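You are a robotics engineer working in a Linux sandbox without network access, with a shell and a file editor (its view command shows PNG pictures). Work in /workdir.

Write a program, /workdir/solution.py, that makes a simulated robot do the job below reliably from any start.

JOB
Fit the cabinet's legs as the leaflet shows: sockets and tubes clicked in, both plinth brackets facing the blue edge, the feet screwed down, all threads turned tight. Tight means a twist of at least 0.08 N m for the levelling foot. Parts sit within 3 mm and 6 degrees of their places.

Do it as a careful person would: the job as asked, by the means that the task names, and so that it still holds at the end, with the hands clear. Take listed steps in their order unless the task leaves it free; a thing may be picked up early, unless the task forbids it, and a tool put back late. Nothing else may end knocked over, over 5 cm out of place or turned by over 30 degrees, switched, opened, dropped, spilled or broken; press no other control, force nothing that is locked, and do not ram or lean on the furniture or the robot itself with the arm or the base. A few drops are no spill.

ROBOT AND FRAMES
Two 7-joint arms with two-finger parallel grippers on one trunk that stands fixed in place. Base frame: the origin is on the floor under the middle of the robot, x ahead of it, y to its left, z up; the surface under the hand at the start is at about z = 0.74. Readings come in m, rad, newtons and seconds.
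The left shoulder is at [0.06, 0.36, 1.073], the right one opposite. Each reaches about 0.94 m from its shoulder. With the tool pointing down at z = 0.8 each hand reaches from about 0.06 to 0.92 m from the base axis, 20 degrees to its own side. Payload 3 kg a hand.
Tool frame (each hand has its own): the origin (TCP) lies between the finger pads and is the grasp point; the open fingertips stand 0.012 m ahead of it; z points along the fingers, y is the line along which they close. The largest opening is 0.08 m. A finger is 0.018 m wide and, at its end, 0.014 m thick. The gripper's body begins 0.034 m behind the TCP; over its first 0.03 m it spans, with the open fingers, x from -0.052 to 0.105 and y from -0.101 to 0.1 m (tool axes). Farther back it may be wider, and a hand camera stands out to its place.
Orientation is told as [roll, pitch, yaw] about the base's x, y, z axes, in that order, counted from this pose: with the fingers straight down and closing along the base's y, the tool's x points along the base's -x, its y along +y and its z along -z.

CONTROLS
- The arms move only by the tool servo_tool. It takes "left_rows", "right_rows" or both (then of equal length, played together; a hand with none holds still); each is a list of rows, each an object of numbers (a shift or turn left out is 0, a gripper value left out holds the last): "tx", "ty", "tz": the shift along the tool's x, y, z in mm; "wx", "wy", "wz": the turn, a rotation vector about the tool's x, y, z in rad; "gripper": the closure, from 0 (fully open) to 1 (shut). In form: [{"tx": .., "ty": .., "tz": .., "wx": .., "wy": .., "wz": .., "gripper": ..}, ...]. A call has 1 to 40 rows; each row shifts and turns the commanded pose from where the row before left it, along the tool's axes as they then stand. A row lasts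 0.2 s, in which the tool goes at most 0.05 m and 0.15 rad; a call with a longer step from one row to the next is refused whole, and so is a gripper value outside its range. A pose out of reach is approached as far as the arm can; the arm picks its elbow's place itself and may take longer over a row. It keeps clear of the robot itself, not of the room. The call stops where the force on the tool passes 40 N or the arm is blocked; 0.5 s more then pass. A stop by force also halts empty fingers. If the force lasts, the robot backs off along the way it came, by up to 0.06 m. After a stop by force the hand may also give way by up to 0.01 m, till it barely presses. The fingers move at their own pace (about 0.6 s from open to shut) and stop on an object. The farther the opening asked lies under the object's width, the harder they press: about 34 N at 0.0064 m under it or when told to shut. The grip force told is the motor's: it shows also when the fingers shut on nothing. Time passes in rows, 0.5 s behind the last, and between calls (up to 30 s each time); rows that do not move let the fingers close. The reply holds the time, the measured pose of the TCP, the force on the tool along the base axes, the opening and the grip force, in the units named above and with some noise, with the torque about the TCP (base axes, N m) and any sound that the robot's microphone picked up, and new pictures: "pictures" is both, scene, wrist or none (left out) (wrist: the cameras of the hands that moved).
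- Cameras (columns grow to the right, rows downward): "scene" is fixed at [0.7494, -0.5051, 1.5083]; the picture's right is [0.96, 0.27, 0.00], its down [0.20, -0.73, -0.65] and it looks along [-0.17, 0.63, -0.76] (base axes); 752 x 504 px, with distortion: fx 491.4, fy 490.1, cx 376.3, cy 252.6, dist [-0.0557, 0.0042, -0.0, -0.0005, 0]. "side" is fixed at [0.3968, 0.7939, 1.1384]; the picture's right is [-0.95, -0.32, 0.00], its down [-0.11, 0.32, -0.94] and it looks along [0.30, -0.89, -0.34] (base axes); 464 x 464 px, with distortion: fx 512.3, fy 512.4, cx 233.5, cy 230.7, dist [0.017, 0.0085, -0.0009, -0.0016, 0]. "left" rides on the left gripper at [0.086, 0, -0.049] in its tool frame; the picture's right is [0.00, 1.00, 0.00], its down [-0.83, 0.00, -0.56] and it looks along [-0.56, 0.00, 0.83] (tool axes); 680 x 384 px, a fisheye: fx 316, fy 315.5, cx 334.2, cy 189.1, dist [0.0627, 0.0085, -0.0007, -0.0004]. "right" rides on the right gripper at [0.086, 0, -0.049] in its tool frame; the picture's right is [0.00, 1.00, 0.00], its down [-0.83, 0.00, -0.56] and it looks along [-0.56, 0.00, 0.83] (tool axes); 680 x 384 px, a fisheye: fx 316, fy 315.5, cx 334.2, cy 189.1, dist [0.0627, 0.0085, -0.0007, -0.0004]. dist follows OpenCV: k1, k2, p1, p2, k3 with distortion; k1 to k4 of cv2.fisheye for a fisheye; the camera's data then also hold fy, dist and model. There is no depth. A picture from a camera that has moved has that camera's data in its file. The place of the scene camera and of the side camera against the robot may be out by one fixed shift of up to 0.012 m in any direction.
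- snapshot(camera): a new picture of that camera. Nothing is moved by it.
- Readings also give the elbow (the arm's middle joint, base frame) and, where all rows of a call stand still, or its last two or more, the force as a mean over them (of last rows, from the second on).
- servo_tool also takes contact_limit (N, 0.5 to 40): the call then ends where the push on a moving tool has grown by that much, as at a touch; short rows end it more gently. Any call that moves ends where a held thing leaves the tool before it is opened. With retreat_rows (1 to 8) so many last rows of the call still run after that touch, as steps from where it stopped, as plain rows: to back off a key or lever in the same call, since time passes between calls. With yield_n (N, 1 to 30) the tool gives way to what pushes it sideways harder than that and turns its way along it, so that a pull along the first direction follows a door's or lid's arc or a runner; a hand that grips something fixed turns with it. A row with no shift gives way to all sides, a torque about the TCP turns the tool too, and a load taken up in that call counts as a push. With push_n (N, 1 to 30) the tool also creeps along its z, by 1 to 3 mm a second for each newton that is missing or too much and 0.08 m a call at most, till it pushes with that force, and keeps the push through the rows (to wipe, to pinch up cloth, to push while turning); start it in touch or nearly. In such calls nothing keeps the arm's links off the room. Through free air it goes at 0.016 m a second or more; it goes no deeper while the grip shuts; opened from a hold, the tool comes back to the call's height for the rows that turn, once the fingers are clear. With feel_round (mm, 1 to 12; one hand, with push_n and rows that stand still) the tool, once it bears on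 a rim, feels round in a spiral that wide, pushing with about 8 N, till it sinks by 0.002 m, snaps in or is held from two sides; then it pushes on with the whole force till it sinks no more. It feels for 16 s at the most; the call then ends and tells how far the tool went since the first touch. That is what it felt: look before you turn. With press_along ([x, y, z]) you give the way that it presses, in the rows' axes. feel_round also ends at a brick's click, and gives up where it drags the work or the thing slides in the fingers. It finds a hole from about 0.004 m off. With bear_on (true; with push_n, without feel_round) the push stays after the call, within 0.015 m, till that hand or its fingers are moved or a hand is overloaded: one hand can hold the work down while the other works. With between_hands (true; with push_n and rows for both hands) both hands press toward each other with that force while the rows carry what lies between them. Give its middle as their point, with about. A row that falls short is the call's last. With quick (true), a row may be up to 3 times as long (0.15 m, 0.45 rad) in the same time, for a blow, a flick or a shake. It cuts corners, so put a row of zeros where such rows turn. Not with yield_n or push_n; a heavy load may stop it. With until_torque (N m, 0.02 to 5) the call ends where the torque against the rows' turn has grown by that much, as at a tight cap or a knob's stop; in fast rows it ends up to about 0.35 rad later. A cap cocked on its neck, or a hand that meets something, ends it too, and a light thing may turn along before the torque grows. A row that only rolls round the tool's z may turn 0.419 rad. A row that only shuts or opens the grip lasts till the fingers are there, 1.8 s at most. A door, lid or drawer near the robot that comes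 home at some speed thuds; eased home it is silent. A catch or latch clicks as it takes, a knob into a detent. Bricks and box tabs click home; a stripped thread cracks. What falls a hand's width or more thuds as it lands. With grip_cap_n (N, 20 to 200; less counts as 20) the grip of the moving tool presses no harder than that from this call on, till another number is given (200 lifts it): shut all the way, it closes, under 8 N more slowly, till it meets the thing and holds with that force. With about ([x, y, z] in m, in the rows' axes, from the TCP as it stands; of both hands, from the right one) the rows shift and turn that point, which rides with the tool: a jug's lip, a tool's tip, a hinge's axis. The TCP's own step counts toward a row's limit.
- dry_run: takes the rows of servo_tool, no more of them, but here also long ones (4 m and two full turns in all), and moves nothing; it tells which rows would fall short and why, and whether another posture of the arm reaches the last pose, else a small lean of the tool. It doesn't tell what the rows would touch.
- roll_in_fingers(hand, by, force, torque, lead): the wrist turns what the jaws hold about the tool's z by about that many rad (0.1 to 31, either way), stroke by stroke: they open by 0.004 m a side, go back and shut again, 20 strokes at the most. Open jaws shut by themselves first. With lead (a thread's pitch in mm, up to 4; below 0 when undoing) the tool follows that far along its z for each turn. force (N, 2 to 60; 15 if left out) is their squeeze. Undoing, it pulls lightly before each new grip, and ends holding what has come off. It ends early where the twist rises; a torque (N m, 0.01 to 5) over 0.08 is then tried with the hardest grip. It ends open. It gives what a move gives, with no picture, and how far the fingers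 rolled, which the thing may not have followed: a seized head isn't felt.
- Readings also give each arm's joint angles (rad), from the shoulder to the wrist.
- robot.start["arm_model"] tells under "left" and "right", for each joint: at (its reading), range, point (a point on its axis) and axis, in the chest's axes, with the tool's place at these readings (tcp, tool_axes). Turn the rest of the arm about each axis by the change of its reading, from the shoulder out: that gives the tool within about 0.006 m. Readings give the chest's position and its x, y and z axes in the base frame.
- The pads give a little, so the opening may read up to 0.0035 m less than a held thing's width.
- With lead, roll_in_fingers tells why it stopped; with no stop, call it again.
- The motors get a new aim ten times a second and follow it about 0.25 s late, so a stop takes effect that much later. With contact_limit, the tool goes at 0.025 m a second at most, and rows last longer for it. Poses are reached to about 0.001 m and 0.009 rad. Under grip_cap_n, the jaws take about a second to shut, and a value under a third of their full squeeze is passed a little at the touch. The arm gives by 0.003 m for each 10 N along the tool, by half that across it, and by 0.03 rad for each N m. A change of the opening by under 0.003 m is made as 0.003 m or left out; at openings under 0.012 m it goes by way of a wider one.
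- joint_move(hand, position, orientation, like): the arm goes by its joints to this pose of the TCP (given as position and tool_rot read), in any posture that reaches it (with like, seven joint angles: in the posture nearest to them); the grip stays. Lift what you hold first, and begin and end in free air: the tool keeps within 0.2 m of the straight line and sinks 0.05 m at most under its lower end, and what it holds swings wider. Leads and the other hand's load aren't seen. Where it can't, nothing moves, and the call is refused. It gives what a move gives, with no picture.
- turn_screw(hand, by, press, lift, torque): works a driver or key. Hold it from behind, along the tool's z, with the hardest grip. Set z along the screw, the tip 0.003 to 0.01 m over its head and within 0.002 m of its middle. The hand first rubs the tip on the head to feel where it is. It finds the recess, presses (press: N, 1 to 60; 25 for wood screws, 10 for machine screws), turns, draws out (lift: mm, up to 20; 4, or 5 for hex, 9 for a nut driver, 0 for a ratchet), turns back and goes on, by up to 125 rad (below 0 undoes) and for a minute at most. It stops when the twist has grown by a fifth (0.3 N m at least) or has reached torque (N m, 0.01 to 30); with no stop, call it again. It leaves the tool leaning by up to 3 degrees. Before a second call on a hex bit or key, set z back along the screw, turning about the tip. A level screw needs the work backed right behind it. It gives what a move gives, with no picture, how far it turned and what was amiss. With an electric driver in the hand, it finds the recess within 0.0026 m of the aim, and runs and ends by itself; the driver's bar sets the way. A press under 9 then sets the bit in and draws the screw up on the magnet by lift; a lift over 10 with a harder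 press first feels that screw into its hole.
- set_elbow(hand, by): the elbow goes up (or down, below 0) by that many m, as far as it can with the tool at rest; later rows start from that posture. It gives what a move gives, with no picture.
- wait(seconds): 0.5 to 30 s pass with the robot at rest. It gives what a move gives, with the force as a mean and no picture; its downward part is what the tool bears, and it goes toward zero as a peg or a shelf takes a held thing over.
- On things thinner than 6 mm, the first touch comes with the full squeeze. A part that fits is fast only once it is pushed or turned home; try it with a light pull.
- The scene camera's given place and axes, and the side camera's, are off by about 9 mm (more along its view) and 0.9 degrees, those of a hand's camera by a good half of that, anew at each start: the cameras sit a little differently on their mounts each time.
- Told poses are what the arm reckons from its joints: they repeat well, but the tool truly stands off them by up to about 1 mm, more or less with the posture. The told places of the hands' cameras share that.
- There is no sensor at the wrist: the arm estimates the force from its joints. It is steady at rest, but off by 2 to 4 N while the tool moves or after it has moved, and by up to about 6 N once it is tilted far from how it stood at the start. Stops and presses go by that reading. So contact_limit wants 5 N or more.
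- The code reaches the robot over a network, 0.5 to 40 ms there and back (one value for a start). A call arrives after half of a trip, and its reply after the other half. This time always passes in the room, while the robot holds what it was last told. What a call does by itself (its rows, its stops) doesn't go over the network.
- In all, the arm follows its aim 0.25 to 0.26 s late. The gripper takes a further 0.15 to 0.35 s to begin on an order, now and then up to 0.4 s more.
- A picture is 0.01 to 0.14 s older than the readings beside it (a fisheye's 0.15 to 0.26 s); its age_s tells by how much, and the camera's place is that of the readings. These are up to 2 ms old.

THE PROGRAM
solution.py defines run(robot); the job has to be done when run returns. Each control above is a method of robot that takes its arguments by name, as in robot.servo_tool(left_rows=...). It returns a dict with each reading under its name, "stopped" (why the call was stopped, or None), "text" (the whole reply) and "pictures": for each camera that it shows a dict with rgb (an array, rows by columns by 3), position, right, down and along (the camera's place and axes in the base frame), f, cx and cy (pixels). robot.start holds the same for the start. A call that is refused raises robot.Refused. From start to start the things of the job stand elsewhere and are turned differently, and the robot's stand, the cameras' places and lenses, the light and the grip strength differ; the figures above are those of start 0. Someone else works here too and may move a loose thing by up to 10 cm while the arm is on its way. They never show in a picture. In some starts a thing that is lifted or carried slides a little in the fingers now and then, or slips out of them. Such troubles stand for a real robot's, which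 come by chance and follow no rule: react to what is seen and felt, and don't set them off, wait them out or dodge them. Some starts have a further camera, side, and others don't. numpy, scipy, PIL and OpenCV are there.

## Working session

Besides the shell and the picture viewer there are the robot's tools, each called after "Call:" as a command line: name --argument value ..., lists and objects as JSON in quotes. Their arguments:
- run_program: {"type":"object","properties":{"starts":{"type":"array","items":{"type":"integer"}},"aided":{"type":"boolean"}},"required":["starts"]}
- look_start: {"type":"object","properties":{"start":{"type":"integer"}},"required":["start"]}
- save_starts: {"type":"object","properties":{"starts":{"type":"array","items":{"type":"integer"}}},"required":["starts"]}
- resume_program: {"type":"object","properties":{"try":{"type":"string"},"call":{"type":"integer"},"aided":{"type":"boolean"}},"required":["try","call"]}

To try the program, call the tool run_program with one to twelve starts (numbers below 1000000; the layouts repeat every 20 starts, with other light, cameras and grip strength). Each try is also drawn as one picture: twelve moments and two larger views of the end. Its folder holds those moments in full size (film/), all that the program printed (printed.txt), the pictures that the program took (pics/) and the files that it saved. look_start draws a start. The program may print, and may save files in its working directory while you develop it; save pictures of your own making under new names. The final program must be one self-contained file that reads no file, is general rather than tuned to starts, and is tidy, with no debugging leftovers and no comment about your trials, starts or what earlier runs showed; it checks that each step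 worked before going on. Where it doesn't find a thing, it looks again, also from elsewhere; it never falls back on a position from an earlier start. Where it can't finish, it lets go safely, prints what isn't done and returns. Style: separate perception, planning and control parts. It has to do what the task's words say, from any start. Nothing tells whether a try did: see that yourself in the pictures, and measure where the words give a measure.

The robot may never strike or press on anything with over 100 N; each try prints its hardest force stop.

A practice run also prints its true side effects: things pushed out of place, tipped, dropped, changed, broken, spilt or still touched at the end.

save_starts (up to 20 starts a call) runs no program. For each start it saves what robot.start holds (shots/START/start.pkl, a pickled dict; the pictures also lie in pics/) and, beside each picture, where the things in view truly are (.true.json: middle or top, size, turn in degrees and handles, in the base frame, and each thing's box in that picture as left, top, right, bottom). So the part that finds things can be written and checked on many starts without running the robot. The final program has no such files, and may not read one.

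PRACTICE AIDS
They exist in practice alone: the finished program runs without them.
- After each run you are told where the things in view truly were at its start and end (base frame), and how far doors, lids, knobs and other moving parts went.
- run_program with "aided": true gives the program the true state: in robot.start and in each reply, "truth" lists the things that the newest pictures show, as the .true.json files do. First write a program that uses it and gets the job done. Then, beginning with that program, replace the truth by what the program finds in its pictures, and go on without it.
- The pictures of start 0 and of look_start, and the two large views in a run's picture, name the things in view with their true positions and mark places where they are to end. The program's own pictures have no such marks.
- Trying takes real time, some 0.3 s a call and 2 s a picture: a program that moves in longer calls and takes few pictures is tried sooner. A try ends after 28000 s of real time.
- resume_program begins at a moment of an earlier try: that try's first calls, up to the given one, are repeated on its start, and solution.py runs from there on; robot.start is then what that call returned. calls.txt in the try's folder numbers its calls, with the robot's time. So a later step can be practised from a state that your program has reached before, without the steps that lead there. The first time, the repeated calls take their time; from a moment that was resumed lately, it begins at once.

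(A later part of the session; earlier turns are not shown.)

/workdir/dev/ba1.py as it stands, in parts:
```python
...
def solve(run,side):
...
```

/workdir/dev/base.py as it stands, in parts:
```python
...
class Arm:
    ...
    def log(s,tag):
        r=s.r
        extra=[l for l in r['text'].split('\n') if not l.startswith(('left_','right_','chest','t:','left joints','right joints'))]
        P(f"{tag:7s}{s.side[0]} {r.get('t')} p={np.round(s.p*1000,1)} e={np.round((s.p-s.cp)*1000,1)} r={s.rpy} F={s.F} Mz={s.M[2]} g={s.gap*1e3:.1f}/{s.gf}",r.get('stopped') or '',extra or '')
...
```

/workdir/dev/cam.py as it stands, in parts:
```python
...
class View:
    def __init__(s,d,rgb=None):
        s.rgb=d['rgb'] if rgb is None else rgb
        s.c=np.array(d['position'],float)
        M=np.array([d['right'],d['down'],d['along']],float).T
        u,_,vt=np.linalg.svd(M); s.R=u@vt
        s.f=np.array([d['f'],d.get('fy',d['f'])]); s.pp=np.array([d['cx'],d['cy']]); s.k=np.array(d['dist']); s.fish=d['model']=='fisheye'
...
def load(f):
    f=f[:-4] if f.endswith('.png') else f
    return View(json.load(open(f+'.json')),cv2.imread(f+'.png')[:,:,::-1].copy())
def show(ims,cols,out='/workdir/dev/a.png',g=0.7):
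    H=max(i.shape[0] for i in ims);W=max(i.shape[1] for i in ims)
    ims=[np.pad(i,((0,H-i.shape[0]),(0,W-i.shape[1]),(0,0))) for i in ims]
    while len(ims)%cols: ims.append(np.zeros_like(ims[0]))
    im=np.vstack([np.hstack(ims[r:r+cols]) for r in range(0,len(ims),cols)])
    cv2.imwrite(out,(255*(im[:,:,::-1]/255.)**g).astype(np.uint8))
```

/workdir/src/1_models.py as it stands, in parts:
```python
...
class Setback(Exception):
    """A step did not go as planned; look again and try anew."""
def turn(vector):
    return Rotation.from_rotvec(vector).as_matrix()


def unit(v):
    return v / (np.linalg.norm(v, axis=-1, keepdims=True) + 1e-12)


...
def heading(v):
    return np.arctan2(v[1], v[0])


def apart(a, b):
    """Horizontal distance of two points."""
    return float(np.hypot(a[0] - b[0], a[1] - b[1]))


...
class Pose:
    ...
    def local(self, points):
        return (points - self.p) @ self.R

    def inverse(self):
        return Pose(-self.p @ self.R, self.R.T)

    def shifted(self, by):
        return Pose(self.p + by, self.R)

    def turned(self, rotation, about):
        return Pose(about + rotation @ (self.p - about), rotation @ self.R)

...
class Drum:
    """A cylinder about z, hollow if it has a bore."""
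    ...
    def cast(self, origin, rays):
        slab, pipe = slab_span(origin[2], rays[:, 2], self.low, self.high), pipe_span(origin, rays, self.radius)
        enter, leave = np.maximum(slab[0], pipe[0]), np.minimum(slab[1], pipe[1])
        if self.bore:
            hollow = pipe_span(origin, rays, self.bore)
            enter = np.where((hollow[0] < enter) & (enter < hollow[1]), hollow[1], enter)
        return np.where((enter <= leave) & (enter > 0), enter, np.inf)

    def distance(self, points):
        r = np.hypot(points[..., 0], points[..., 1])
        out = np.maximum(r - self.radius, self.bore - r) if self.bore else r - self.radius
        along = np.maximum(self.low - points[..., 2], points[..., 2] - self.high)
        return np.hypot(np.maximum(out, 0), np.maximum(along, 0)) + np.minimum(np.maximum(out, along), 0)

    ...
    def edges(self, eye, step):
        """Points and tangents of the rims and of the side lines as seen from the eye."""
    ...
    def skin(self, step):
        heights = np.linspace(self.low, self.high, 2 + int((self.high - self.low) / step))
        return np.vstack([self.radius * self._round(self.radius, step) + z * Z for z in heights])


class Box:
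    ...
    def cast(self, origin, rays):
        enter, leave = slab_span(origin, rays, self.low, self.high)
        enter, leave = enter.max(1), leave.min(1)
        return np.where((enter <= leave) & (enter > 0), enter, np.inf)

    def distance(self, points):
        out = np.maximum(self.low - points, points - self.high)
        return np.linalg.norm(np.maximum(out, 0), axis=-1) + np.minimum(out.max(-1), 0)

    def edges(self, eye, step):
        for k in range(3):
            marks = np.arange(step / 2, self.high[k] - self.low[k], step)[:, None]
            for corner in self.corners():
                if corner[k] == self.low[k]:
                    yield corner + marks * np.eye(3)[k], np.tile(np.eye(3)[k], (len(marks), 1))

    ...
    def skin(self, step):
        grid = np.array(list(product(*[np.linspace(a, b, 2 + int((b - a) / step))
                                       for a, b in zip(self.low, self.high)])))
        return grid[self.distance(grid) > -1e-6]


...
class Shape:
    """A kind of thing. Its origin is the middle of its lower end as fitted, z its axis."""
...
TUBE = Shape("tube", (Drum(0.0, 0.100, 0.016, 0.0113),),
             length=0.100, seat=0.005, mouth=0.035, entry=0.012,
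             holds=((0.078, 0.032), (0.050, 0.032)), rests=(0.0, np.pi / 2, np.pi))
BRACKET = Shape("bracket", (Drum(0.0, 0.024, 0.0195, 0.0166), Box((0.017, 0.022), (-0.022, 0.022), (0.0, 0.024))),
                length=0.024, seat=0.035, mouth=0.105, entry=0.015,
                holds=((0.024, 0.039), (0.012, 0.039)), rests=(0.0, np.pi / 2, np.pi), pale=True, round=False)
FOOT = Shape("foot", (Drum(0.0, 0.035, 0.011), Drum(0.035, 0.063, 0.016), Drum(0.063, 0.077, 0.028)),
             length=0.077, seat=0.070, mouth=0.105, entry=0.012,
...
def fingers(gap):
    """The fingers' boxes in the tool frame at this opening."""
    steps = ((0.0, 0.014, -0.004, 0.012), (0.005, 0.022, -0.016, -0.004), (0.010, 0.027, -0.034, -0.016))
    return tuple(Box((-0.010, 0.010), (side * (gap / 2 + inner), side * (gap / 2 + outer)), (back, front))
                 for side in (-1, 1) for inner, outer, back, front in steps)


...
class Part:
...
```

View /workdir/dev/a.png

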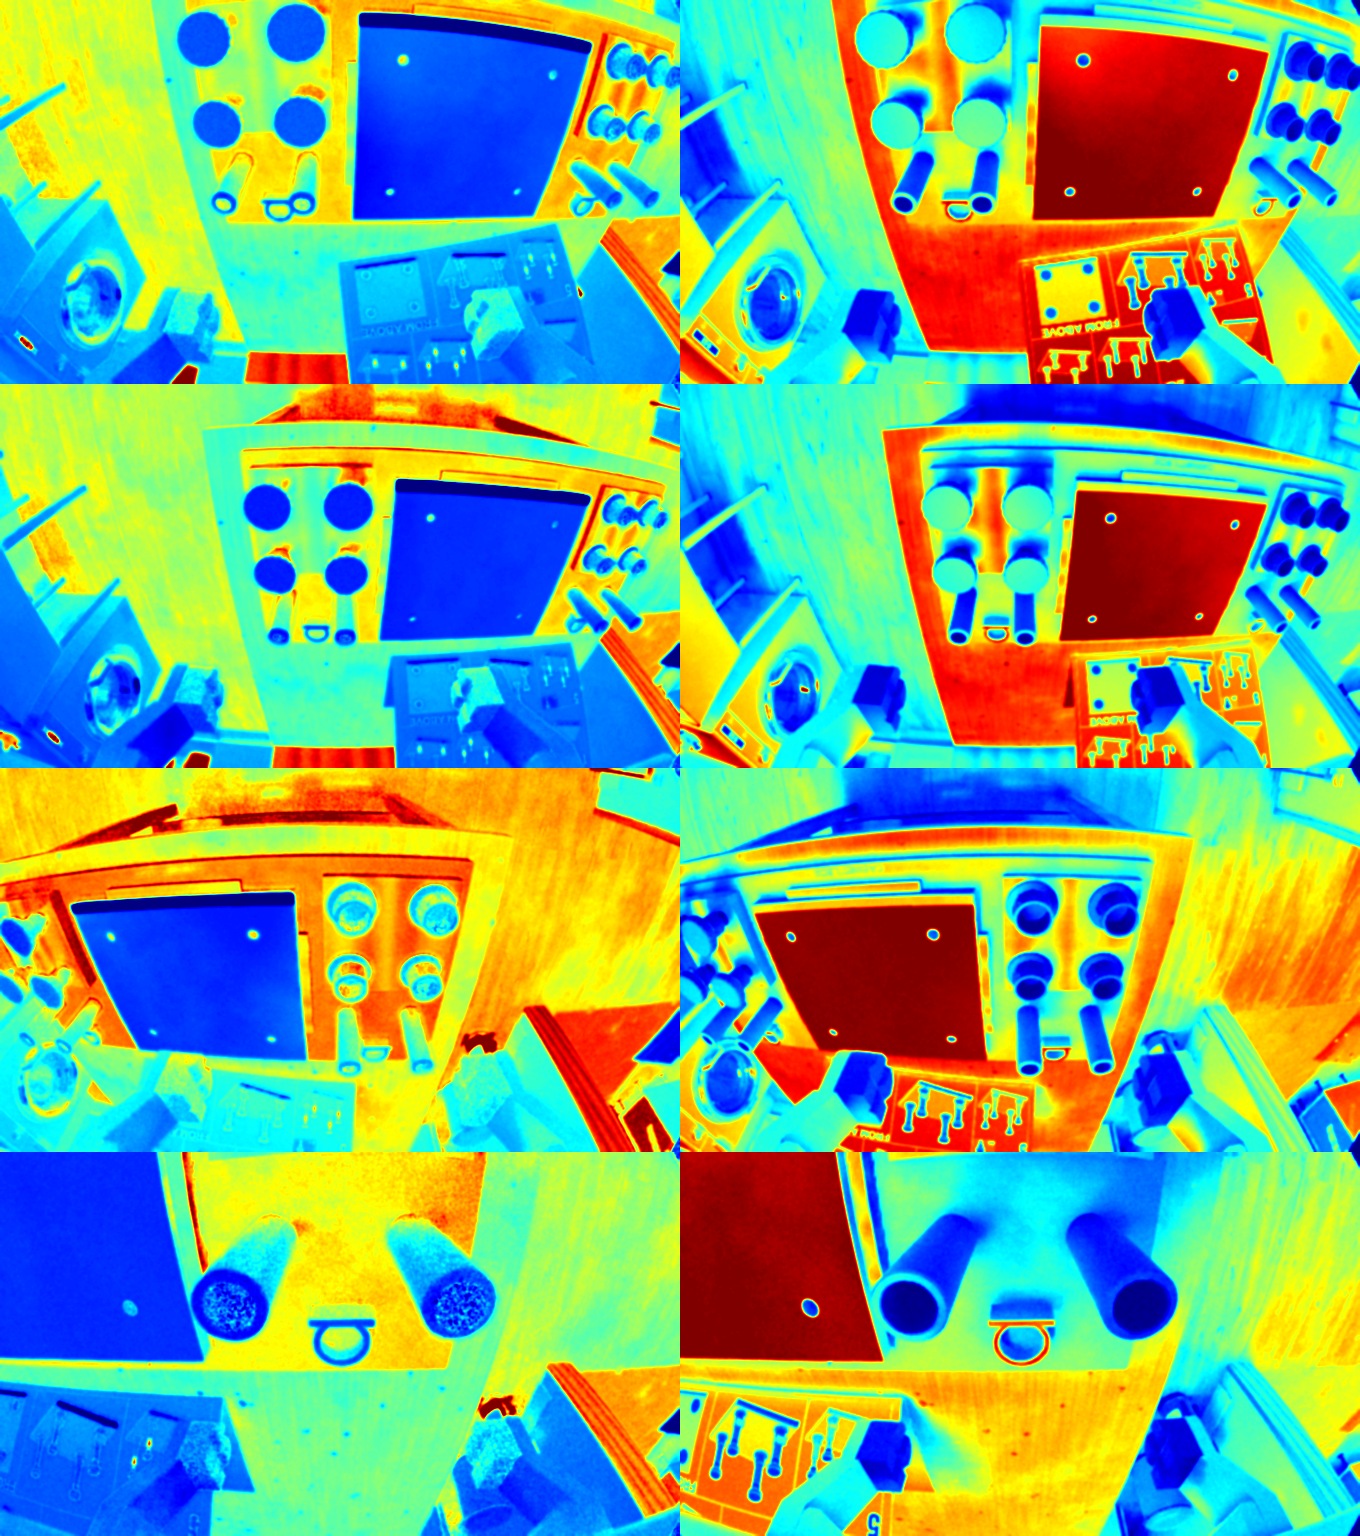

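```bash
cd /workdir; cat > src/2_perception.py <<'E'


# ======================================================================================
# Perception: the hand cameras, the panel and the poses of parts
# ======================================================================================

class View:
    """A hand camera's picture with its lens, its pose and the fingers that show in it."""

    def __init__(self, picture, tool, gap, correction):
        u, _, vt = np.linalg.svd(np.array([picture[k] for k in ("right", "down", "along")], float).T)
        self.told = Pose(np.array(picture["position"], float), u @ vt)
        self.pose = self.told @ correction
        self.tool = tool
        self.fingers = Part(Shape("fingers", fingers(gap - 0.004) + fingers(gap + 0.004)), tool)
        self.focal = np.array([picture["f"], picture.get("fy", picture["f"])])
        self.centre = np.array([picture["cx"], picture["cy"]])
        self.bend = [float(k) for k in picture["dist"][:4]]
        self.raw = np.asarray(picture["rgb"])[..., :3]
        self.size = np.array(self.raw.shape[1::-1])

    def _stretch(self, angle):
        k, square = self.bend, angle * angle
        return 1 + square * (k[0] + square * (k[1] + square * (k[2] + square * k[3])))

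    def project(self, points, pose=None):
        q = (pose or self.pose).local(points)
        off = np.sqrt(q[..., 0] ** 2 + q[..., 1] ** 2) + 1e-9
        angle = np.minimum(np.arctan2(off, q[..., 2]), 1.6)
        return q[..., :2] * (angle * self._stretch(angle) / off)[..., None] * self.focal + self.centre

    def rays(self, pixels):
        flat = (pixels - self.centre) / self.focal
        off = np.linalg.norm(flat, axis=-1, keepdims=True) + 1e-9
        angle = off
        for _ in range(6):
            angle = off / self._stretch(angle)
        return np.concatenate([flat / off * np.sin(angle), np.cos(angle)], -1) @ self.pose.R.T

    def on_level(self, pixels, z):
        rays = self.rays(pixels)
        return self.pose.p + rays * ((z - self.pose.p[2]) / np.minimum(rays[..., 2:], -1e-3))

    def shows(self, pixels, border=3):
        return ((pixels >= border) & (pixels < self.size - border - 1)).all(-1)

    def cover(self, parts, grow=0):
        """Mask of the pixels that these parts take up."""
        mask = np.zeros(self.raw.shape[:2], np.uint8)
        for part in parts:
            for solid in part.shape.solids:
                pixels = self.project(part.pose(solid.skin(0.012)))
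                if self.shows(pixels).any():
                    cv2.fillConvexPoly(mask, cv2.convexHull(np.round(pixels).astype(np.int32)), 1)
        return cv2.dilate(mask, np.ones((2 * grow + 1,) * 2, np.uint8)) > 0

    @cached_property
    def rgb(self):
        """The picture, lightly smoothed, with white at about 1."""
        smooth = cv2.GaussianBlur(self.raw.astype(np.float32), (0, 0), 0.7)
        return smooth / max(float(np.percentile(smooth[..., 1], 97)), 60.0)

    def channel(self, shape):
        """The colour in which a shape stands out best against wood."""
        return self.rgb[..., 2] if shape.pale else 0.7 * self.rgb[..., 0] + 0.3 * self.rgb[..., 1]


def sample(image, pixels):
    return ndimage.map_coordinates(image, [pixels[..., 1], pixels[..., 0]], order=1, mode="nearest")


def ramp(value, zero, one):
    return np.clip((value - zero) / (one - zero), 0, 1)


# ---- the panel and the cameras' mounts ----

def dark_spots(view):
    """Middles of the small dark spots that have white all round."""
    light = view.rgb.min(2)
    around = cv2.morphologyEx(light, cv2.MORPH_CLOSE, np.ones((41, 41), np.uint8))
    depth = ramp(light / (around + 1e-3), 0.8, 0.55)
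    labels, _ = ndimage.label((depth > 0.5) & (around > 0.55))
    spots = []
    for index, (rows, cols) in enumerate(ndimage.find_objects(labels), 1):
        if min(rows.start, cols.start) < 8 or max(rows.stop - rows.start, cols.stop - cols.start) > 40:
            continue
        patch = slice(rows.start - 8, rows.stop + 8), slice(cols.start - 8, cols.stop + 8)
        away = ndimage.distance_transform_edt(labels[patch] != index)
        rim = (light[patch] / around[patch])[(away > 4) & (away < 8)]
        if (away == 0).sum() >= 12 and rim.size and rim.min() > 0.78:
            row, col = ndimage.center_of_mass(depth[patch] * (away < 3))
            spots.append((patch[1].start + col, patch[0].start + row))
    return np.array(spots).reshape(-1, 2)


def blue_edge_score(view, panel):
    """How blue the panel's +x edge would be in this view."""
    strip = np.array([[[x, y, 0.0] for x in np.arange(0.115, 0.155, 0.003)] for y in np.linspace(-0.1, 0.1, 9)])
    pixels = view.project(panel(strip))
    blue = sample(view.rgb[..., 2] - view.rgb[..., 0], pixels) * view.shows(pixels)
    return float(np.median(blue.max(1)))


def find_panel(view):
    """The panel's pose from its four holes and its blue edge, or None."""
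    spots = dark_spots(view)
    rough = view.on_level(spots, TABLE_TOP + 2 * PANEL_THICKNESS)
    near = [i for i in range(len(spots)) if apart(rough[i], view.pose.p) < 0.7][:16]
    best, least = None, 1.5
    for four in map(list, combinations(near, 4)):
        middle = rough[four].mean(0)
        if np.abs(np.linalg.norm(rough[four] - middle, axis=1) / np.linalg.norm(HOLES[0]) - 1).max() > 0.25:
            continue
        for corner in rough[four]:
            guess = Pose(middle, turn((heading(corner - middle) - heading(HOLES[0])) * Z))
            seen = spots[four][np.linalg.norm(guess(HOLES)[:, None] - rough[four], axis=2).argmin(1)]
            fit = least_squares(lambda v: (view.project(Pose(v[:3], turn(v[3] * Z))(HOLES)) - seen).ravel(),
                                np.r_[middle, heading(guess.R[:, 0])], x_scale=0.01)
            panel, error = Pose(fit.x[:3], turn(fit.x[3] * Z)), np.sqrt(np.mean(fit.fun ** 2))
            if error < least and blue_edge_score(view, panel) > 0.12:
                best, least = panel, error
    return best


def calibrate(views, panel):
    """Fit a camera's error on its mount and the panel's pose to the holes in several views."""
    spots = [dark_spots(view) for view in views]

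    def unpack(v):
        return Pose(v[:3], turn(v[3:6])), Pose(panel.p + v[6:9], turn(v[9] * Z) @ panel.R)

    def misses(v):
        correction, moved = unpack(v)
        for view, seen in zip(views, spots):
            for pixel in view.project(moved(HOLES), view.told @ correction) if len(seen) else ():
                yield min(seen - pixel, key=np.linalg.norm)

    spread = np.array([0.006] * 3 + [0.01] * 3 + [0.03] * 3 + [0.1])
    v = np.zeros(10)
    for gate in (35, 6, 2.5):
        used = np.linalg.norm(list(misses(v)), axis=1) < gate
        v = least_squares(lambda v: np.r_[np.array(list(misses(v)))[used].ravel(), 0.4 * v / spread],
                          v, x_scale=spread, loss="soft_l1", f_scale=gate / 4).x
    if used.sum() < 12:
        raise Setback("too few holes seen to calibrate the camera")
    correction, panel = unpack(v)
    for view in views:
        view.pose = view.told @ correction
    return correction, panel


# ---- fitting a shape's edges to pictures ----

def contour(part, view, others):
    """The edges of a part that should show in a view.

    Gives their points (part's frame), their pixels, their normals in the picture and the
    sign of the step in brightness along each normal (0 where it may be either).
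    """
    eye = view.pose.p
    step = 4 * np.linalg.norm(part.middle - eye) / view.focal[0]
    lines = [line for solid in part.shape.solids for line in solid.edges(part.pose.local(eye), step)]
    points, tangents = (np.vstack(column) for column in zip(*lines))
    pixels = view.project(part.pose(points))
    along = unit(view.project(part.pose(points + 1e-4 * tangents)) - pixels)
    normals = along[:, ::-1] * (1, -1)
    depth = np.linalg.norm(part.pose(points) - eye, axis=1)
    others = [o for o in others + [view.fingers] if o is not part]
    keep, hits, shades = view.shows(pixels, 6), [], []
    for side in (-1, 1):
        rays = view.rays(pixels + 0.25 * side * normals)
        hit = part.cast(eye, rays)
        upward = part.distance(eye + rays * np.minimum(hit, 9)[:, None] + 1e-5 * Z) / 1e-5
        hits.append(hit)
        shades.append(np.where(hit < 9, np.clip(upward, 0, 1), 0.5 if part.shape.pale else 2.0))
    contrast = shades[1] - shades[0]
    keep &= (np.abs(np.minimum(*hits) - depth) < 0.006) & (np.abs(contrast) > 0.45)
    outline = np.maximum(*hits) > 9
    for side, hit in zip((-1, 1), hits):
        rays = view.rays(pixels[keep] + 3 * side * normals[keep])
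        blocked = np.zeros(len(rays), bool)
        for other in others:
            reach = other.cast(eye, rays)
            blocked |= reach < depth[keep] - 0.002
            if other.shape.length and other.shape.pale == part.shape.pale or other is view.fingers:
                blocked |= (reach < 9) & (hit[keep] > 9)
        keep[keep] = ~blocked
    signs = np.sign(contrast) * ~(part.shape.pale & outline & (np.maximum(*shades) < 0.7))
    return points[keep], pixels[keep], normals[keep], signs[keep], outline[keep]


def nearest_edges(image, pixels, normals, signs, window):
    """For each pixel, the offset along its normal of the best edge, and that edge's strength."""
    offsets = np.arange(-window - 1, window + 1.01, 0.5)
    lines = pixels[:, None] + offsets[:, None] * normals[:, None]
    sideways = (normals[:, ::-1] * (1, -1))[:, None]
    profile = sum(sample(image, lines + k * sideways) for k in (-1, 0, 1)) / 3
    slope = profile[:, 2:] - profile[:, :-2]
    slope = np.where(signs[:, None] == 0, np.abs(slope), slope * signs[:, None])
    before, at, after = slope[:, :-2], slope[:, 1:-1], slope[:, 2:]
    strength = np.where((at >= before) & (at > after), at / (profile[:, 2:-2] + 0.15), 0)
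    best = (np.sqrt(np.maximum(strength, 0)) * np.exp(-0.5 * (offsets[2:-2] / window) ** 2)).argmax(1)
    pick = np.arange(len(pixels)), best
    nudge = 0.25 * (before[pick] - after[pick]) / np.minimum(before[pick] - 2 * at[pick] + after[pick], -1e-6)
    return offsets[2:-2][best] + np.clip(nudge, -0.25, 0.25), strength[pick]


def refine(part, views, others, spread, axes=np.eye(3), pivot=None, windows=(6, 3, 2)):
    """Move a part so that its edges meet those in the pictures.

    spread tells how far it may be off along and about the axes. Gives the pose and the
    share of its outline that the pictures bear out.
    """
    spread, pivot = np.array(spread, float), part.middle if pivot is None else pivot
    others = [other for other in others if other is not part]
    images = [view.channel(part.shape) for view in views]

    def moved(v):
        return part.pose.turned(turn(axes @ (v * spread)[3:]), pivot).shifted(axes @ (v * spread)[:3])

    def misfit(v):
        pose = moved(v)
        return np.concatenate([((view.project(pose(points)) - found) * normals).sum(1)
                               for view, points, found, normals in marks])

    v = np.zeros(6)
    for window in windows:
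        marks, strengths, counts = [], [], []
        for view, image in zip(views, images):
            points, pixels, normals, signs, outline = contour(part.at(moved(v)), view, others)
            offsets, strength = nearest_edges(image, pixels, normals, signs, window)
            marks.append((view, points, pixels + offsets[:, None] * normals, normals))
            strengths.append(strength)
            counts.append(outline | part.shape.pale)
        strength, counts = np.concatenate(strengths), np.concatenate(counts)
        trust = ramp(strength, 0.02, 0.12)
        if (trust > 0).sum() < 12:
            return part.pose, 0.0
        for _ in range(3):
            error = misfit(v)
            slopes = np.stack([(misfit(v + 1e-3 * d) - error) / 1e-3 for d in np.eye(6)], 1)
            weighted = slopes.T * (trust / (1 + (3 * error / window) ** 2))
            v = v - np.linalg.solve(weighted @ slopes + np.eye(6), weighted @ error + v)
    met = (np.abs(misfit(v)) < 1.3) & (strength > 0.03)
    return moved(v), float(met[counts].sum() / max(counts.sum(), 20))
E
cat > dev/lib.py <<'E'
import sys,glob,json,os,time,pickle
src=''.join(open(f).read() for f in sorted(glob.glob('/workdir/src/[1-9]_*.py')))
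open('/workdir/dev/prog.py','w').write(src)
sys.path.insert(0,'/workdir/dev')
from prog import *
from cam import show
np.set_printoptions(precision=2,suppress=True,linewidth=170)
CAM=Pose(np.array([.086,0,-.049]),np.array([[0,1,0],[-.8290,0,-.5592],[-.5592,0,.8290]]).T)
ID=Pose(np.zeros(3))
def loadv(f,corr=ID,gap=0.08):
    f=f[:-4] if f.endswith('.png') else f
    d=json.load(open(f+'.json')); d['rgb']=cv2.imread(f+'.png')[:,:,::-1].copy()
    v=View(d,ID,gap,corr); return View(d,v.told@CAM.inverse(),gap,corr)
RZ=turn(np.pi*Z)
def truekit():
    P=[Part(SOCKET,Pose(np.array([x,y,.760]))) for x in(.54,.63) for y in(.263,.353)]
    P+=[Part(TUBE,Pose(np.array([.715,y,.758]))) for y in(.263,.353,-.163,-.253)]
    P+=[Part(BRACKET,Pose(np.array([.7908,y,.758]),RZ)) for y in(.308,-.208)]
    P+=[Part(FOOT,Pose(np.array([x,y,.758]))) for x in(.54,.63) for y in(-.163,-.253)]
    return P
def draw(v,parts,others=None,s=2,g=0.7,crop=None):
    im=cv2.resize((255*(v.raw/255.)**g).astype(np.uint8),None,fx=s,fy=s,interpolation=cv2.INTER_CUBIC)
    for p in parts:
        pts,px,n,sg,ol=contour(p,v,parts if others is None else others)
        if not len(px): continue
        o,st=nearest_edges(v.channel(p.shape),px,n,sg,2)
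        for q,a,b in zip(px,o,st):
            c=(0,255,0) if abs(a)<1.3 and b>0.03 else (255,0,0)
            cv2.circle(im,tuple(np.round(((q+.5)*s-.5)*16).astype(int)),14,c,-1,cv2.LINE_AA,4)
    if crop is not None:
        c=(v.project(crop[0])*s).astype(int); h=crop[1]*s
        im=np.pad(im,((h,h),(h,h),(0,0)))[max(c[1],0):max(c[1],0)+2*h,max(c[0],0):max(c[0],0)+2*h]
    return im
E
cat > dev/t5.py <<'E'
from lib import *
for i in range(20):
  for s in('left','right'):
    v=loadv(f'/workdir/shots/{i}/pics/000_{s}'); p=find_panel(v)
    print(i,s[0],len(dark_spots(v)),None if p is None else ((p.p-[.665,.05,.776])*1e3).round(0),end=' | ')
print()
for side in('left','right'):
    V=[loadv(f) for f in sorted(glob.glob(f'/workdir/runs/004_start0/pics/*_{side}.png'))[1:]]
    t=time.time(); c,p=calibrate(V,find_panel(loadv(f'/workdir/runs/004_start0/pics/000_{side}')))
    print(side,len(V),c.p*1e3,np.degrees(Rotation.from_matrix(c.R).as_rotvec()),(p.p-[.665,.05,.776])*1e3,time.time()-t)
    K=truekit()
    for k in K:
        if (k.pose.p[1]>0)!=(side=='left'): continue
        t=time.time(); q,s=refine(k,V,K,[.01,.01,.01,0,0,.2*k.shape.pale]); print(k.shape.name,(q.p-k.pose.p)*1e3,round(s,2),round(time.time()-t,2))
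    if side=='left': ims=[draw(V[i],K) for i in(1,-2)]
show(ims,1,g=1)
E
cd dev; python3 t5.py
```

```text
0 l 5 [-5.  5. -6.] | 0 r 4 [ 6.  1. -2.] | 1 l 5 [ 3.  5. -1.] | 1 r 4 [ 1. -5.  2.] | 2 l 5 [-11.  -6.  -1.] | 2 r 7 [-3.  1.  1.] | 3 l 5 [ 0. -1. -1.] | 3 r 6 [ 3. -2. -6.] | 4 l 6 [-4.  1.  8.] | 4 r 5 [-1. -2.  4.] | 5 l 6 [-6. -3.  5.] | 5 r 5 [-8. -2.  1.] | 6 l 4 [ 2. -6. -0.] | 6 r 6 [4. 1. 2.] | 7 l 5 [ 3. -2.  5.] | 7 r 4 None | 8 l 5 [-3.  1.  9.] | 8 r 7 [ 4.  1. -3.] | 9 l 5 [ 5. -3. -8.] | 9 r 0 None | 10 l 5 [  0. -12.  -1.] | 10 r 8 None | 11 l 6 [1. 1. 2.] | 11 r 5 [-1.  1. -5.] | 12 l 6 [ 1. -0. -6.] | 12 r 6 None | 13 l 5 [ 4.  0. -5.] | 13 r 5 [ 2.  1. -2.] | 14 l 5 [-7. -7.  7.] | 14 r 6 [-5.  4.  2.] | 15 l 5 [ 2. -8. 10.] | 15 r 6 [-8.  5. -7.] | 16 l 6 [-8. -7.  3.] | 16 r 5 [ 3. -7. -9.] | 17 l 4 None | 17 r 3 None | 18 l 6 [-5.  0.  0.] | 18 r 6 [ 1.  1. -8.] | 19 l 5 [-10.   0.  12.] | 19 r 5 [ -1.   4. -13.] | 
left 11 [-3.7   6.49  0.65] [-0.19 -0.4   0.26] [ 0.15 -1.2  -0.85] 0.42611074447631836
socket [-0.01 -0.89 -0.81] 0.99 0.19
socket [-0.03 -0.53 -1.19] 0.99 0.18
socket [ 0.16 -1.09 -0.53] 0.99 0.21
socket [ 0.26 -0.83 -0.87] 0.99 0.2
tube [ 0.15 -1.11 -0.9 ] 0.91 0.2
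tube [ 0.24 -0.98 -0.87] 0.91 0.21
bracket [-2.28 -1.25 -2.82] 0.52 0.19
right 11 [-1.69 -3.87 -1.6 ] [-0.18  0.34 -0.17] [ 1.5   0.73 -0.72] 0.3559410572052002
tube [ 2.03  0.87 -1.37] 0.92 0.2
tube [ 2.36  0.52 -1.62] 0.86 0.19
bracket [-0.23  0.66 -2.24] 0.59 0.18
foot [ 1.87  0.63 -2.77] 0.67 0.17
foot [ 2.01  0.45 -3.15] 0.7 0.17
foot [ 1.97  0.46 -2.57] 0.66 0.18
foot [ 2.12  0.57 -2.88] 0.7 0.17
```

View /workdir/dev/a.png

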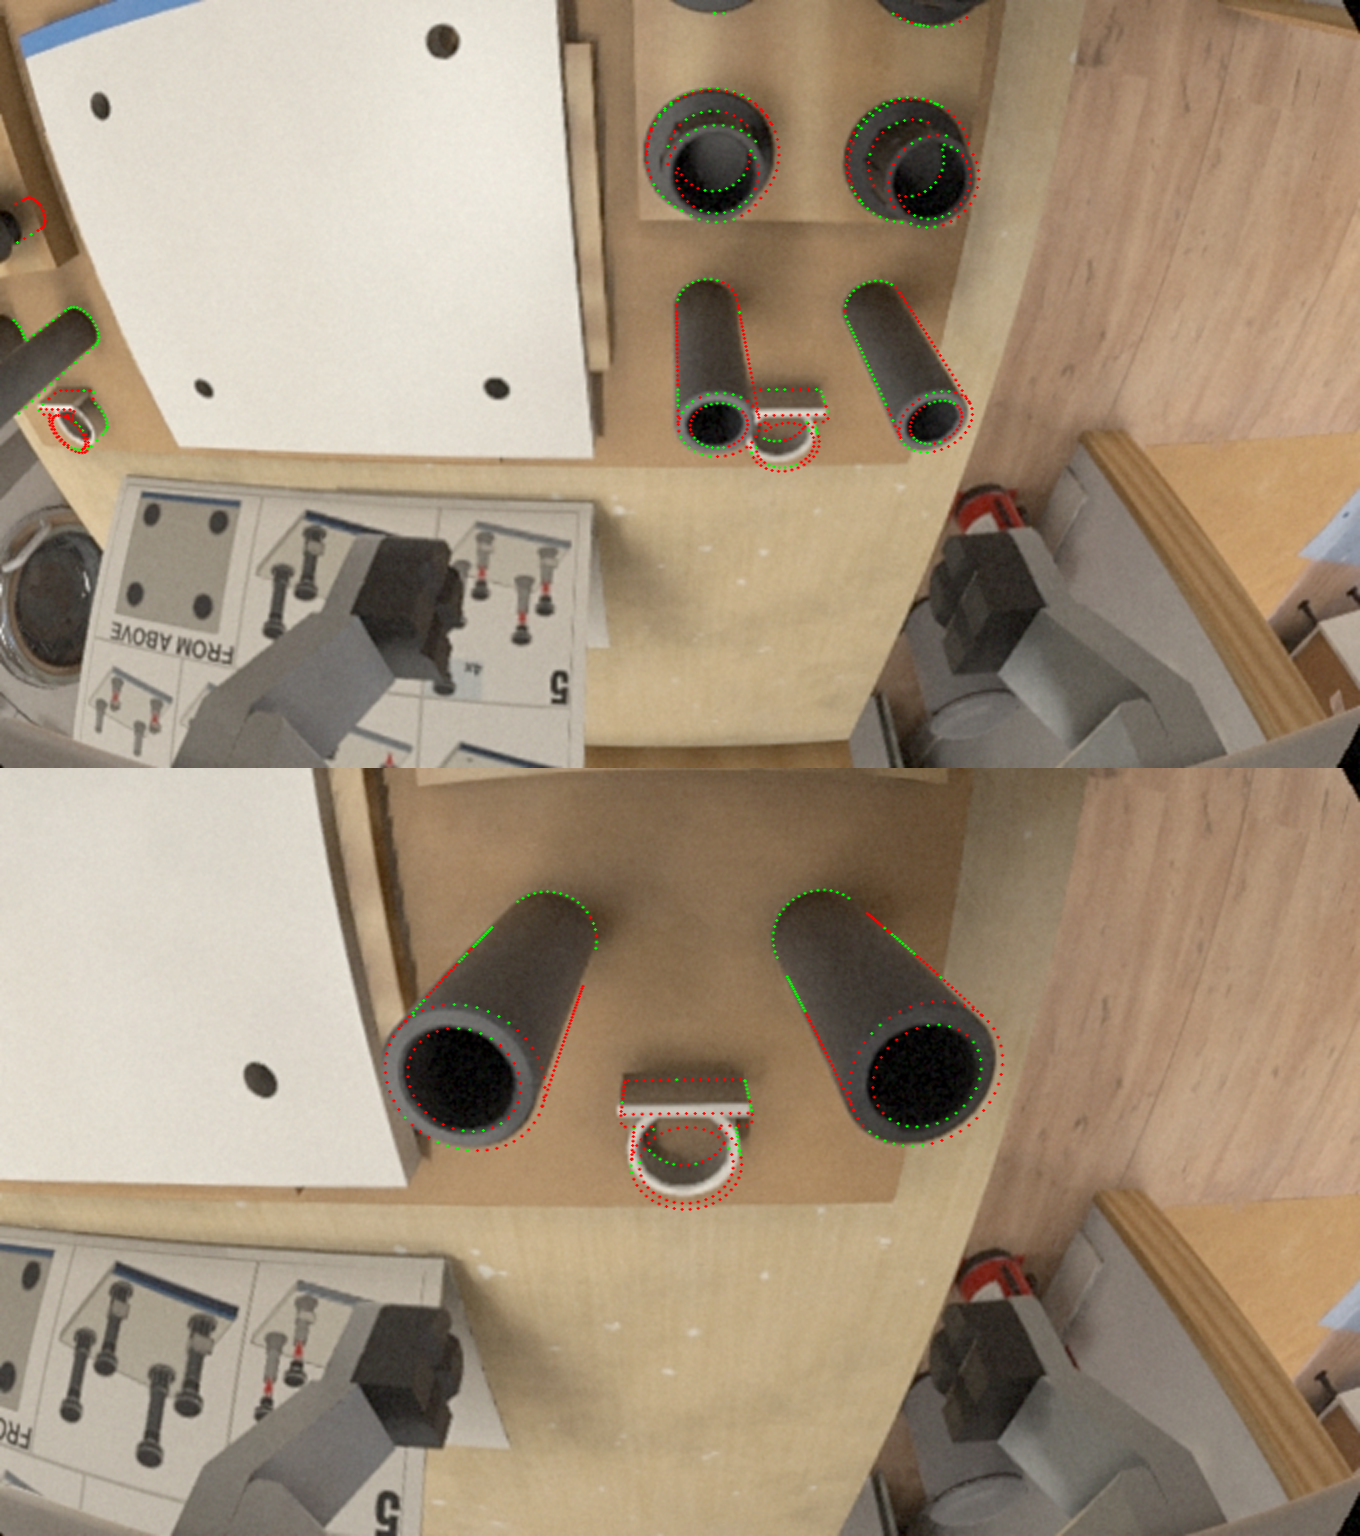

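```bash
cd /workdir/dev; cat > t6.py <<'E'
from lib import *
import dataclasses
print([ (t['name'],t.get('size')) for t in json.load(open('/workdir/shots/0/pics/000_scene.true.json'))['things']] if isinstance(json.load(open('/workdir/shots/0/pics/000_scene.true.json')),dict) else set((t['name'],tuple(t.get('size'))) for t in json.load(open('/workdir/shots/0/pics/000_scene.true.json'))))
VV={}
for side in('left','right'):
    V=[loadv(f) for f in sorted(glob.glob(f'/workdir/runs/004_start0/pics/*_{side}.png'))[1:]]
    c,p=calibrate(V,find_panel(loadv(f'/workdir/runs/004_start0/pics/000_{side}')))
    for v in V: v.pose=v.pose.shifted([.665,.05,.776]-p.p)
    VV[side]=V
K=truekit()
def mk(kind,d):
    d=np.array(d)/1e3
    if kind is BRACKET: s=(Drum(0,d[0],d[1],d[2]),Box((d[3],d[4]),(-d[5],d[5]),(0,d[0])))
    if kind is FOOT: s=(Drum(0,d[0],d[1]),Drum(d[0],d[2],d[3]),Drum(d[2],d[4],d[5]))
    if kind is TUBE: s=(Drum(0,d[0],d[1],d[2]),)
    if kind is SOCKET: s=(Drum(0,.012,.007),Drum(.012,d[0],d[1]),Drum(d[0],d[2],d[3],d[4]))
    return dataclasses.replace(kind,solids=s)
def score(kind,x,ks):
    sh=mk(kind,x[2:]); tot=0;n=0
    for k in ks:
        q=Part(sh,k.pose.shifted([x[0]/1e3,x[1]/1e3,0]))
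        for v in VV['left' if k.pose.p[1]>0 else 'right']:
            if np.linalg.norm(v.pose.p-k.pose.p)>0.33: continue
            pts,px,nr,sg,ol=contour(q,v,[o for o in K if o is not k])
            if not len(px): continue
            o,st=nearest_edges(v.channel(sh),px,nr,sg,3); tot+=(np.exp(-o*o/2/0.8**2)*ramp(st,.02,.1)).sum(); n+=len(o)
    return tot/n
for kind,x in((BRACKET,[-1,0,23,19.5,16.6,18,22,22]),(FOOT,[0,0,35,11,62,16,75,28]),(TUBE,[0,0,100,16,11.3]),(SOCKET,[0,0,17,29,47,20,16.2])):
    ks=[k for k in K if k.shape is kind][:2]; x=np.array(x,float); b=score(kind,x,ks); b0=b
    for st in(1,1,.5,.25):
        for i in range(len(x)):
            for s in(1,-1):
                while True:
                    y=x.copy();y[i]+=s*st; c=score(kind,y,ks)
                    if c>b+5e-4: x,b=y,c
                    else: break
    print(kind.name,x,b0,b,flush=True)
    if kind in(BRACKET,FOOT):
        k=ks[0] if kind is BRACKET else ks[0]; q=Part(mk(kind,x[2:]),k.pose.shifted([x[0]/1e3,x[1]/1e3,0]))
        V=VV['left' if k.pose.p[1]>0 else 'right']; V=[v for v in V if v.shows(v.project(k.middle),30)]
        globals().setdefault('ims',[]).extend([draw(v,[q],[o for o in K if o is not k],s=3,crop=(k.middle,60)) for v in sorted(V,key=lambda v:np.linalg.norm(v.pose.p-k.middle))[:4]])
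show(ims,4,g=1)
E
python3 t6.py
```

```text
[('plinth bracket', [0.044, 0.045, 0.024]), ('plinth bracket', [0.044, 0.045, 0.024]), ('leg socket', [0.058, 0.058, 0.047]), ('leg socket', [0.058, 0.058, 0.047]), ('leg socket', [0.058, 0.058, 0.047]), ('leg socket', [0.058, 0.058, 0.047]), ('leg tube', [0.032, 0.032, 0.1]), ('leg tube', [0.032, 0.032, 0.1]), ('leg tube', [0.032, 0.032, 0.1]), ('leg tube', [0.032, 0.032, 0.1]), ('levelling foot', [0.056, 0.056, 0.077]), ('levelling foot', [0.056, 0.056, 0.077]), ('levelling foot', [0.056, 0.056, 0.077]), ('levelling foot', [0.056, 0.056, 0.077]), ('cabinet floor panel', [0.3, 0.28, 0.018]), ('cabinet legs board', [0.7, 0.34, 0.04])]
bracket [-2.5   0.   22.5  19.5  16.6  16.25 21.5  22.  ] 0.29678055161246286 0.47901907633196883
foot [ 0.5   0.   32.5   9.   63.   16.25 75.   28.  ] 0.4184632907869191 0.4912512220503723
tube [ 0.    0.25 99.75 15.75 11.3 ] 0.7023749666561095 0.725058893651376
socket [-0.25  0.5  16.5  29.   46.75 20.   16.2 ] 0.5271454059108505 0.570843413937681
```

View /workdir/dev/a.png

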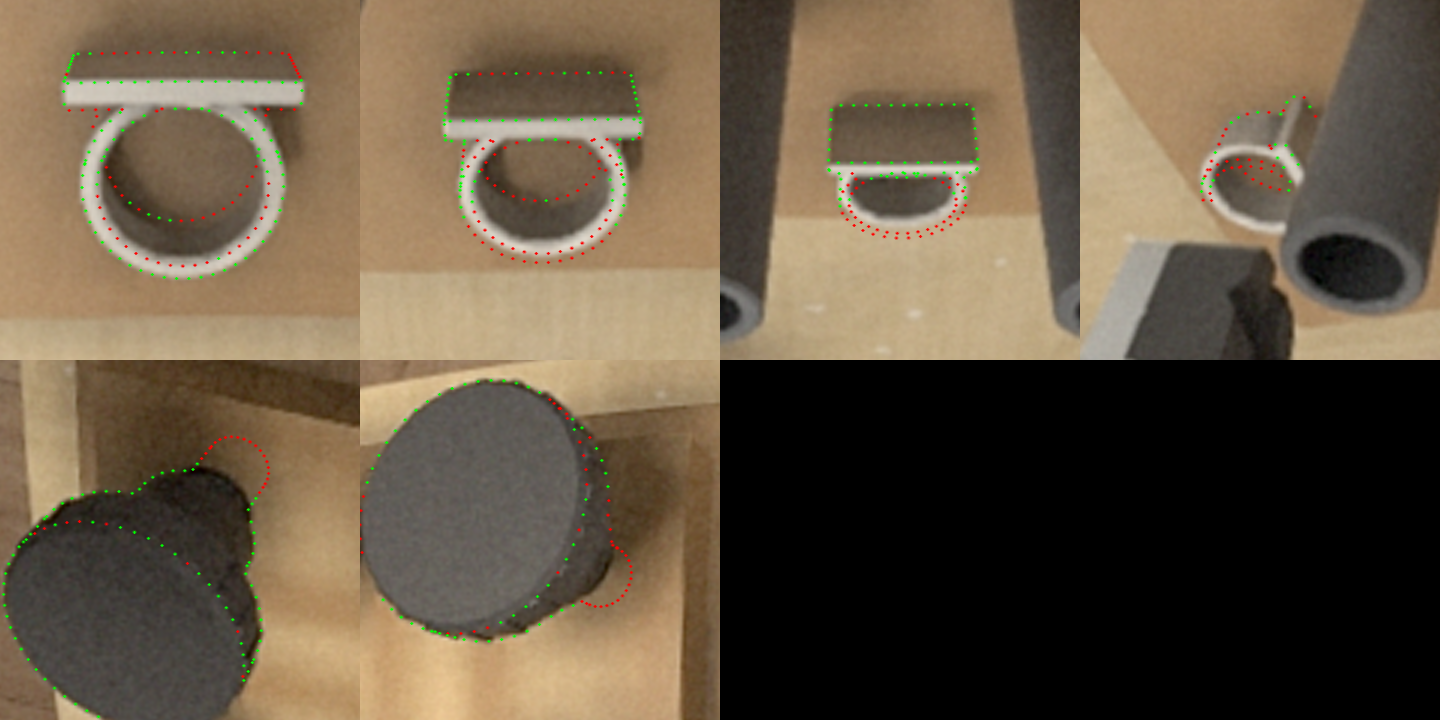

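```bash
cd /workdir/dev; python3 - <<'E'
s=open('t6.py').read()
s=s.replace("s=(Drum(0,d[0],d[1],d[2]),Box((d[3],d[4]),(-d[5],d[5]),(0,d[0])))","s=(Drum(0,d[0],d[1],d[2]),Box((d[3],d[4]),(-d[5],d[5]),(0,d[6])))")
s=s.replace("((BRACKET,[-1,0,23,19.5,16.6,18,22,22]),(FOOT,[0,0,35,11,62,16,75,28]),(TUBE,[0,0,100,16,11.3]),(SOCKET,[0,0,17,29,47,20,16.2]))","((BRACKET,[-0.8,0,16,19.5,16.6,19,24,22,24]),(BRACKET,[-0.8,0,19,19.5,16.6,19,23.5,22,24]),(FOOT,[0,0,35,10.5,62,16,76,27.3]))")
s=s.replace("print([ (t","0 and print([ (t")
open('t6.py','w').write(s)
E
python3 t6.py
```

```text
bracket [-0.3   0.   15.5  20.5  16.6  19.75 24.25 21.75 23.75] 0.5612244819008396 0.6862421374691426
bracket [-0.8   0.   16.25 20.25 16.6  18.75 23.5  21.75 23.5 ] 0.4969974552662667 0.677337580059759
foot [ 0.75  1.   34.   10.   63.   16.25 76.   27.55] 0.292327889731104 0.41880901414830685
```

View /workdir/dev/a.png

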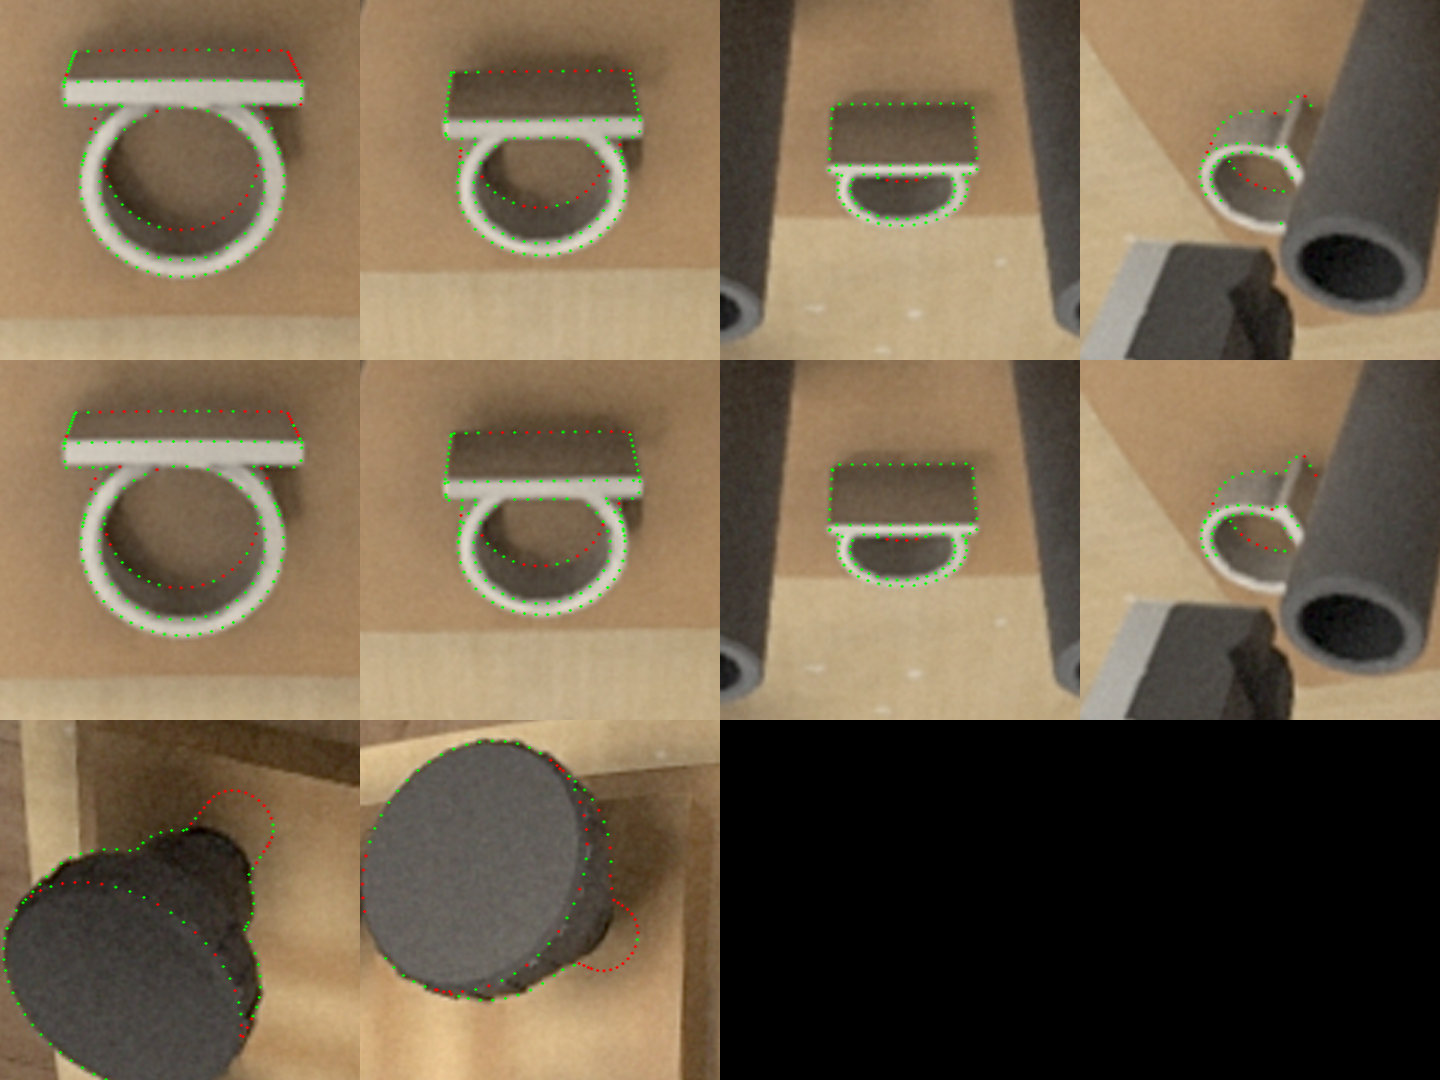

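```bash
cd /workdir; python3 - <<'E'
s=open('src/1_models.py').read()
s=s.replace("Drum(0.0, 0.024, 0.0195, 0.0166), Box((0.017, 0.022), (-0.022, 0.022), (0.0, 0.024))","Drum(0.0, 0.016, 0.0204, 0.0165), Box((0.0195, 0.0244), (-0.022, 0.022), (0.0, 0.024))")
s=s.replace("holds=((0.024, 0.039), (0.012, 0.039))","holds=((0.021, 0.041), (0.008, 0.041))")
s=s.replace("(Drum(0.0, 0.035, 0.011), Drum(0.035, 0.063, 0.016), Drum(0.063, 0.077, 0.028))","(Drum(0.0, 0.035, 0.0105), Drum(0.035, 0.063, 0.016), Drum(0.063, 0.0765, 0.0274))")
open('src/1_models.py','w').write(s)
s=open('dev/lib.py').read().replace('.7908','.7900'); open('dev/lib.py','w').write(s)
E
cd dev; cat > t7.py <<'E'
from lib import *
K=truekit(); H=np.zeros((3,100,100)); 
for i in range(20):
  for s in('left','right'):
    v=loadv(f'/workdir/shots/{i}/pics/000_{s}'); p=find_panel(v)
    if p is None: continue
    v.pose=Pose(np.array([.665,.05,.776]),RZ)@p.inverse()@v.pose
    rgb=cv2.GaussianBlur(v.rgb,(0,0),1.0); ch=np.log((rgb[...,0]+.03)/(rgb[...,2]+.03)); g=rgb[...,1]
    ref=np.percentile(ch[(g>.3)&(g<.85)],75)
    near=[k for k in K if np.linalg.norm(k.middle-v.pose.p)<0.42]
    fg=cv2.erode(v.cover([Part(Shape('a',k.shape.solids[-2:] if k.shape is not TUBE else k.shape.solids),k.pose) for k in near if not k.shape.pale]).astype(np.uint8),np.ones((5,5)))>0
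    bg=v.cover(near,14)&~v.cover(K,3)&~v.cover([v.fingers],5)
    br=v.cover([k for k in near if k.shape.pale])&~v.cover([k for k in K if not k.shape.pale],3)&~v.cover([v.fingers],5)
    for j,m in enumerate((bg,fg,br)): H[j]+=np.histogram2d(g[m],(ch-ref)[m],100,[[0,1.1],[-.8,.5]])[0]/max(m.sum(),1)
    print(round(float(ref),2),end=' ')
im=np.stack([(H[j]/H[j].max())**.3 for j in range(3)],-1)
im=cv2.resize((im*255).astype(np.uint8),None,fx=7,fy=7,interpolation=0)
for x in np.arange(-.8,.5,.1): cv2.putText(im,'%.1f'%x,(int((x+.8)/1.3*700),690),0,.4,(255,255,255)); cv2.line(im,(int((x+.8)/1.3*700),0),(int((x+.8)/1.3*700),700),(90,90,90))
for y in np.arange(0,1.1,.1): cv2.putText(im,'%.1f'%y,(0,int(y/1.1*700)),0,.4,(255,255,255)); cv2.line(im,(0,int(y/1.1*700)),(700,int(y/1.1*700)),(90,90,90))
show([im],1,g=1)
E
python3 t7.py
```

```text
0.6 0.62 0.72 0.58 0.56 0.62 0.61 0.59 0.64 0.61 0.59 0.62 0.62 0.53 0.74 0.44 0.51 0.61 0.52 0.66 0.63 0.58 0.64 0.61 0.56 0.57 0.59 0.58 0.58 0.64 0.69 0.7 0.57 0.57 
```

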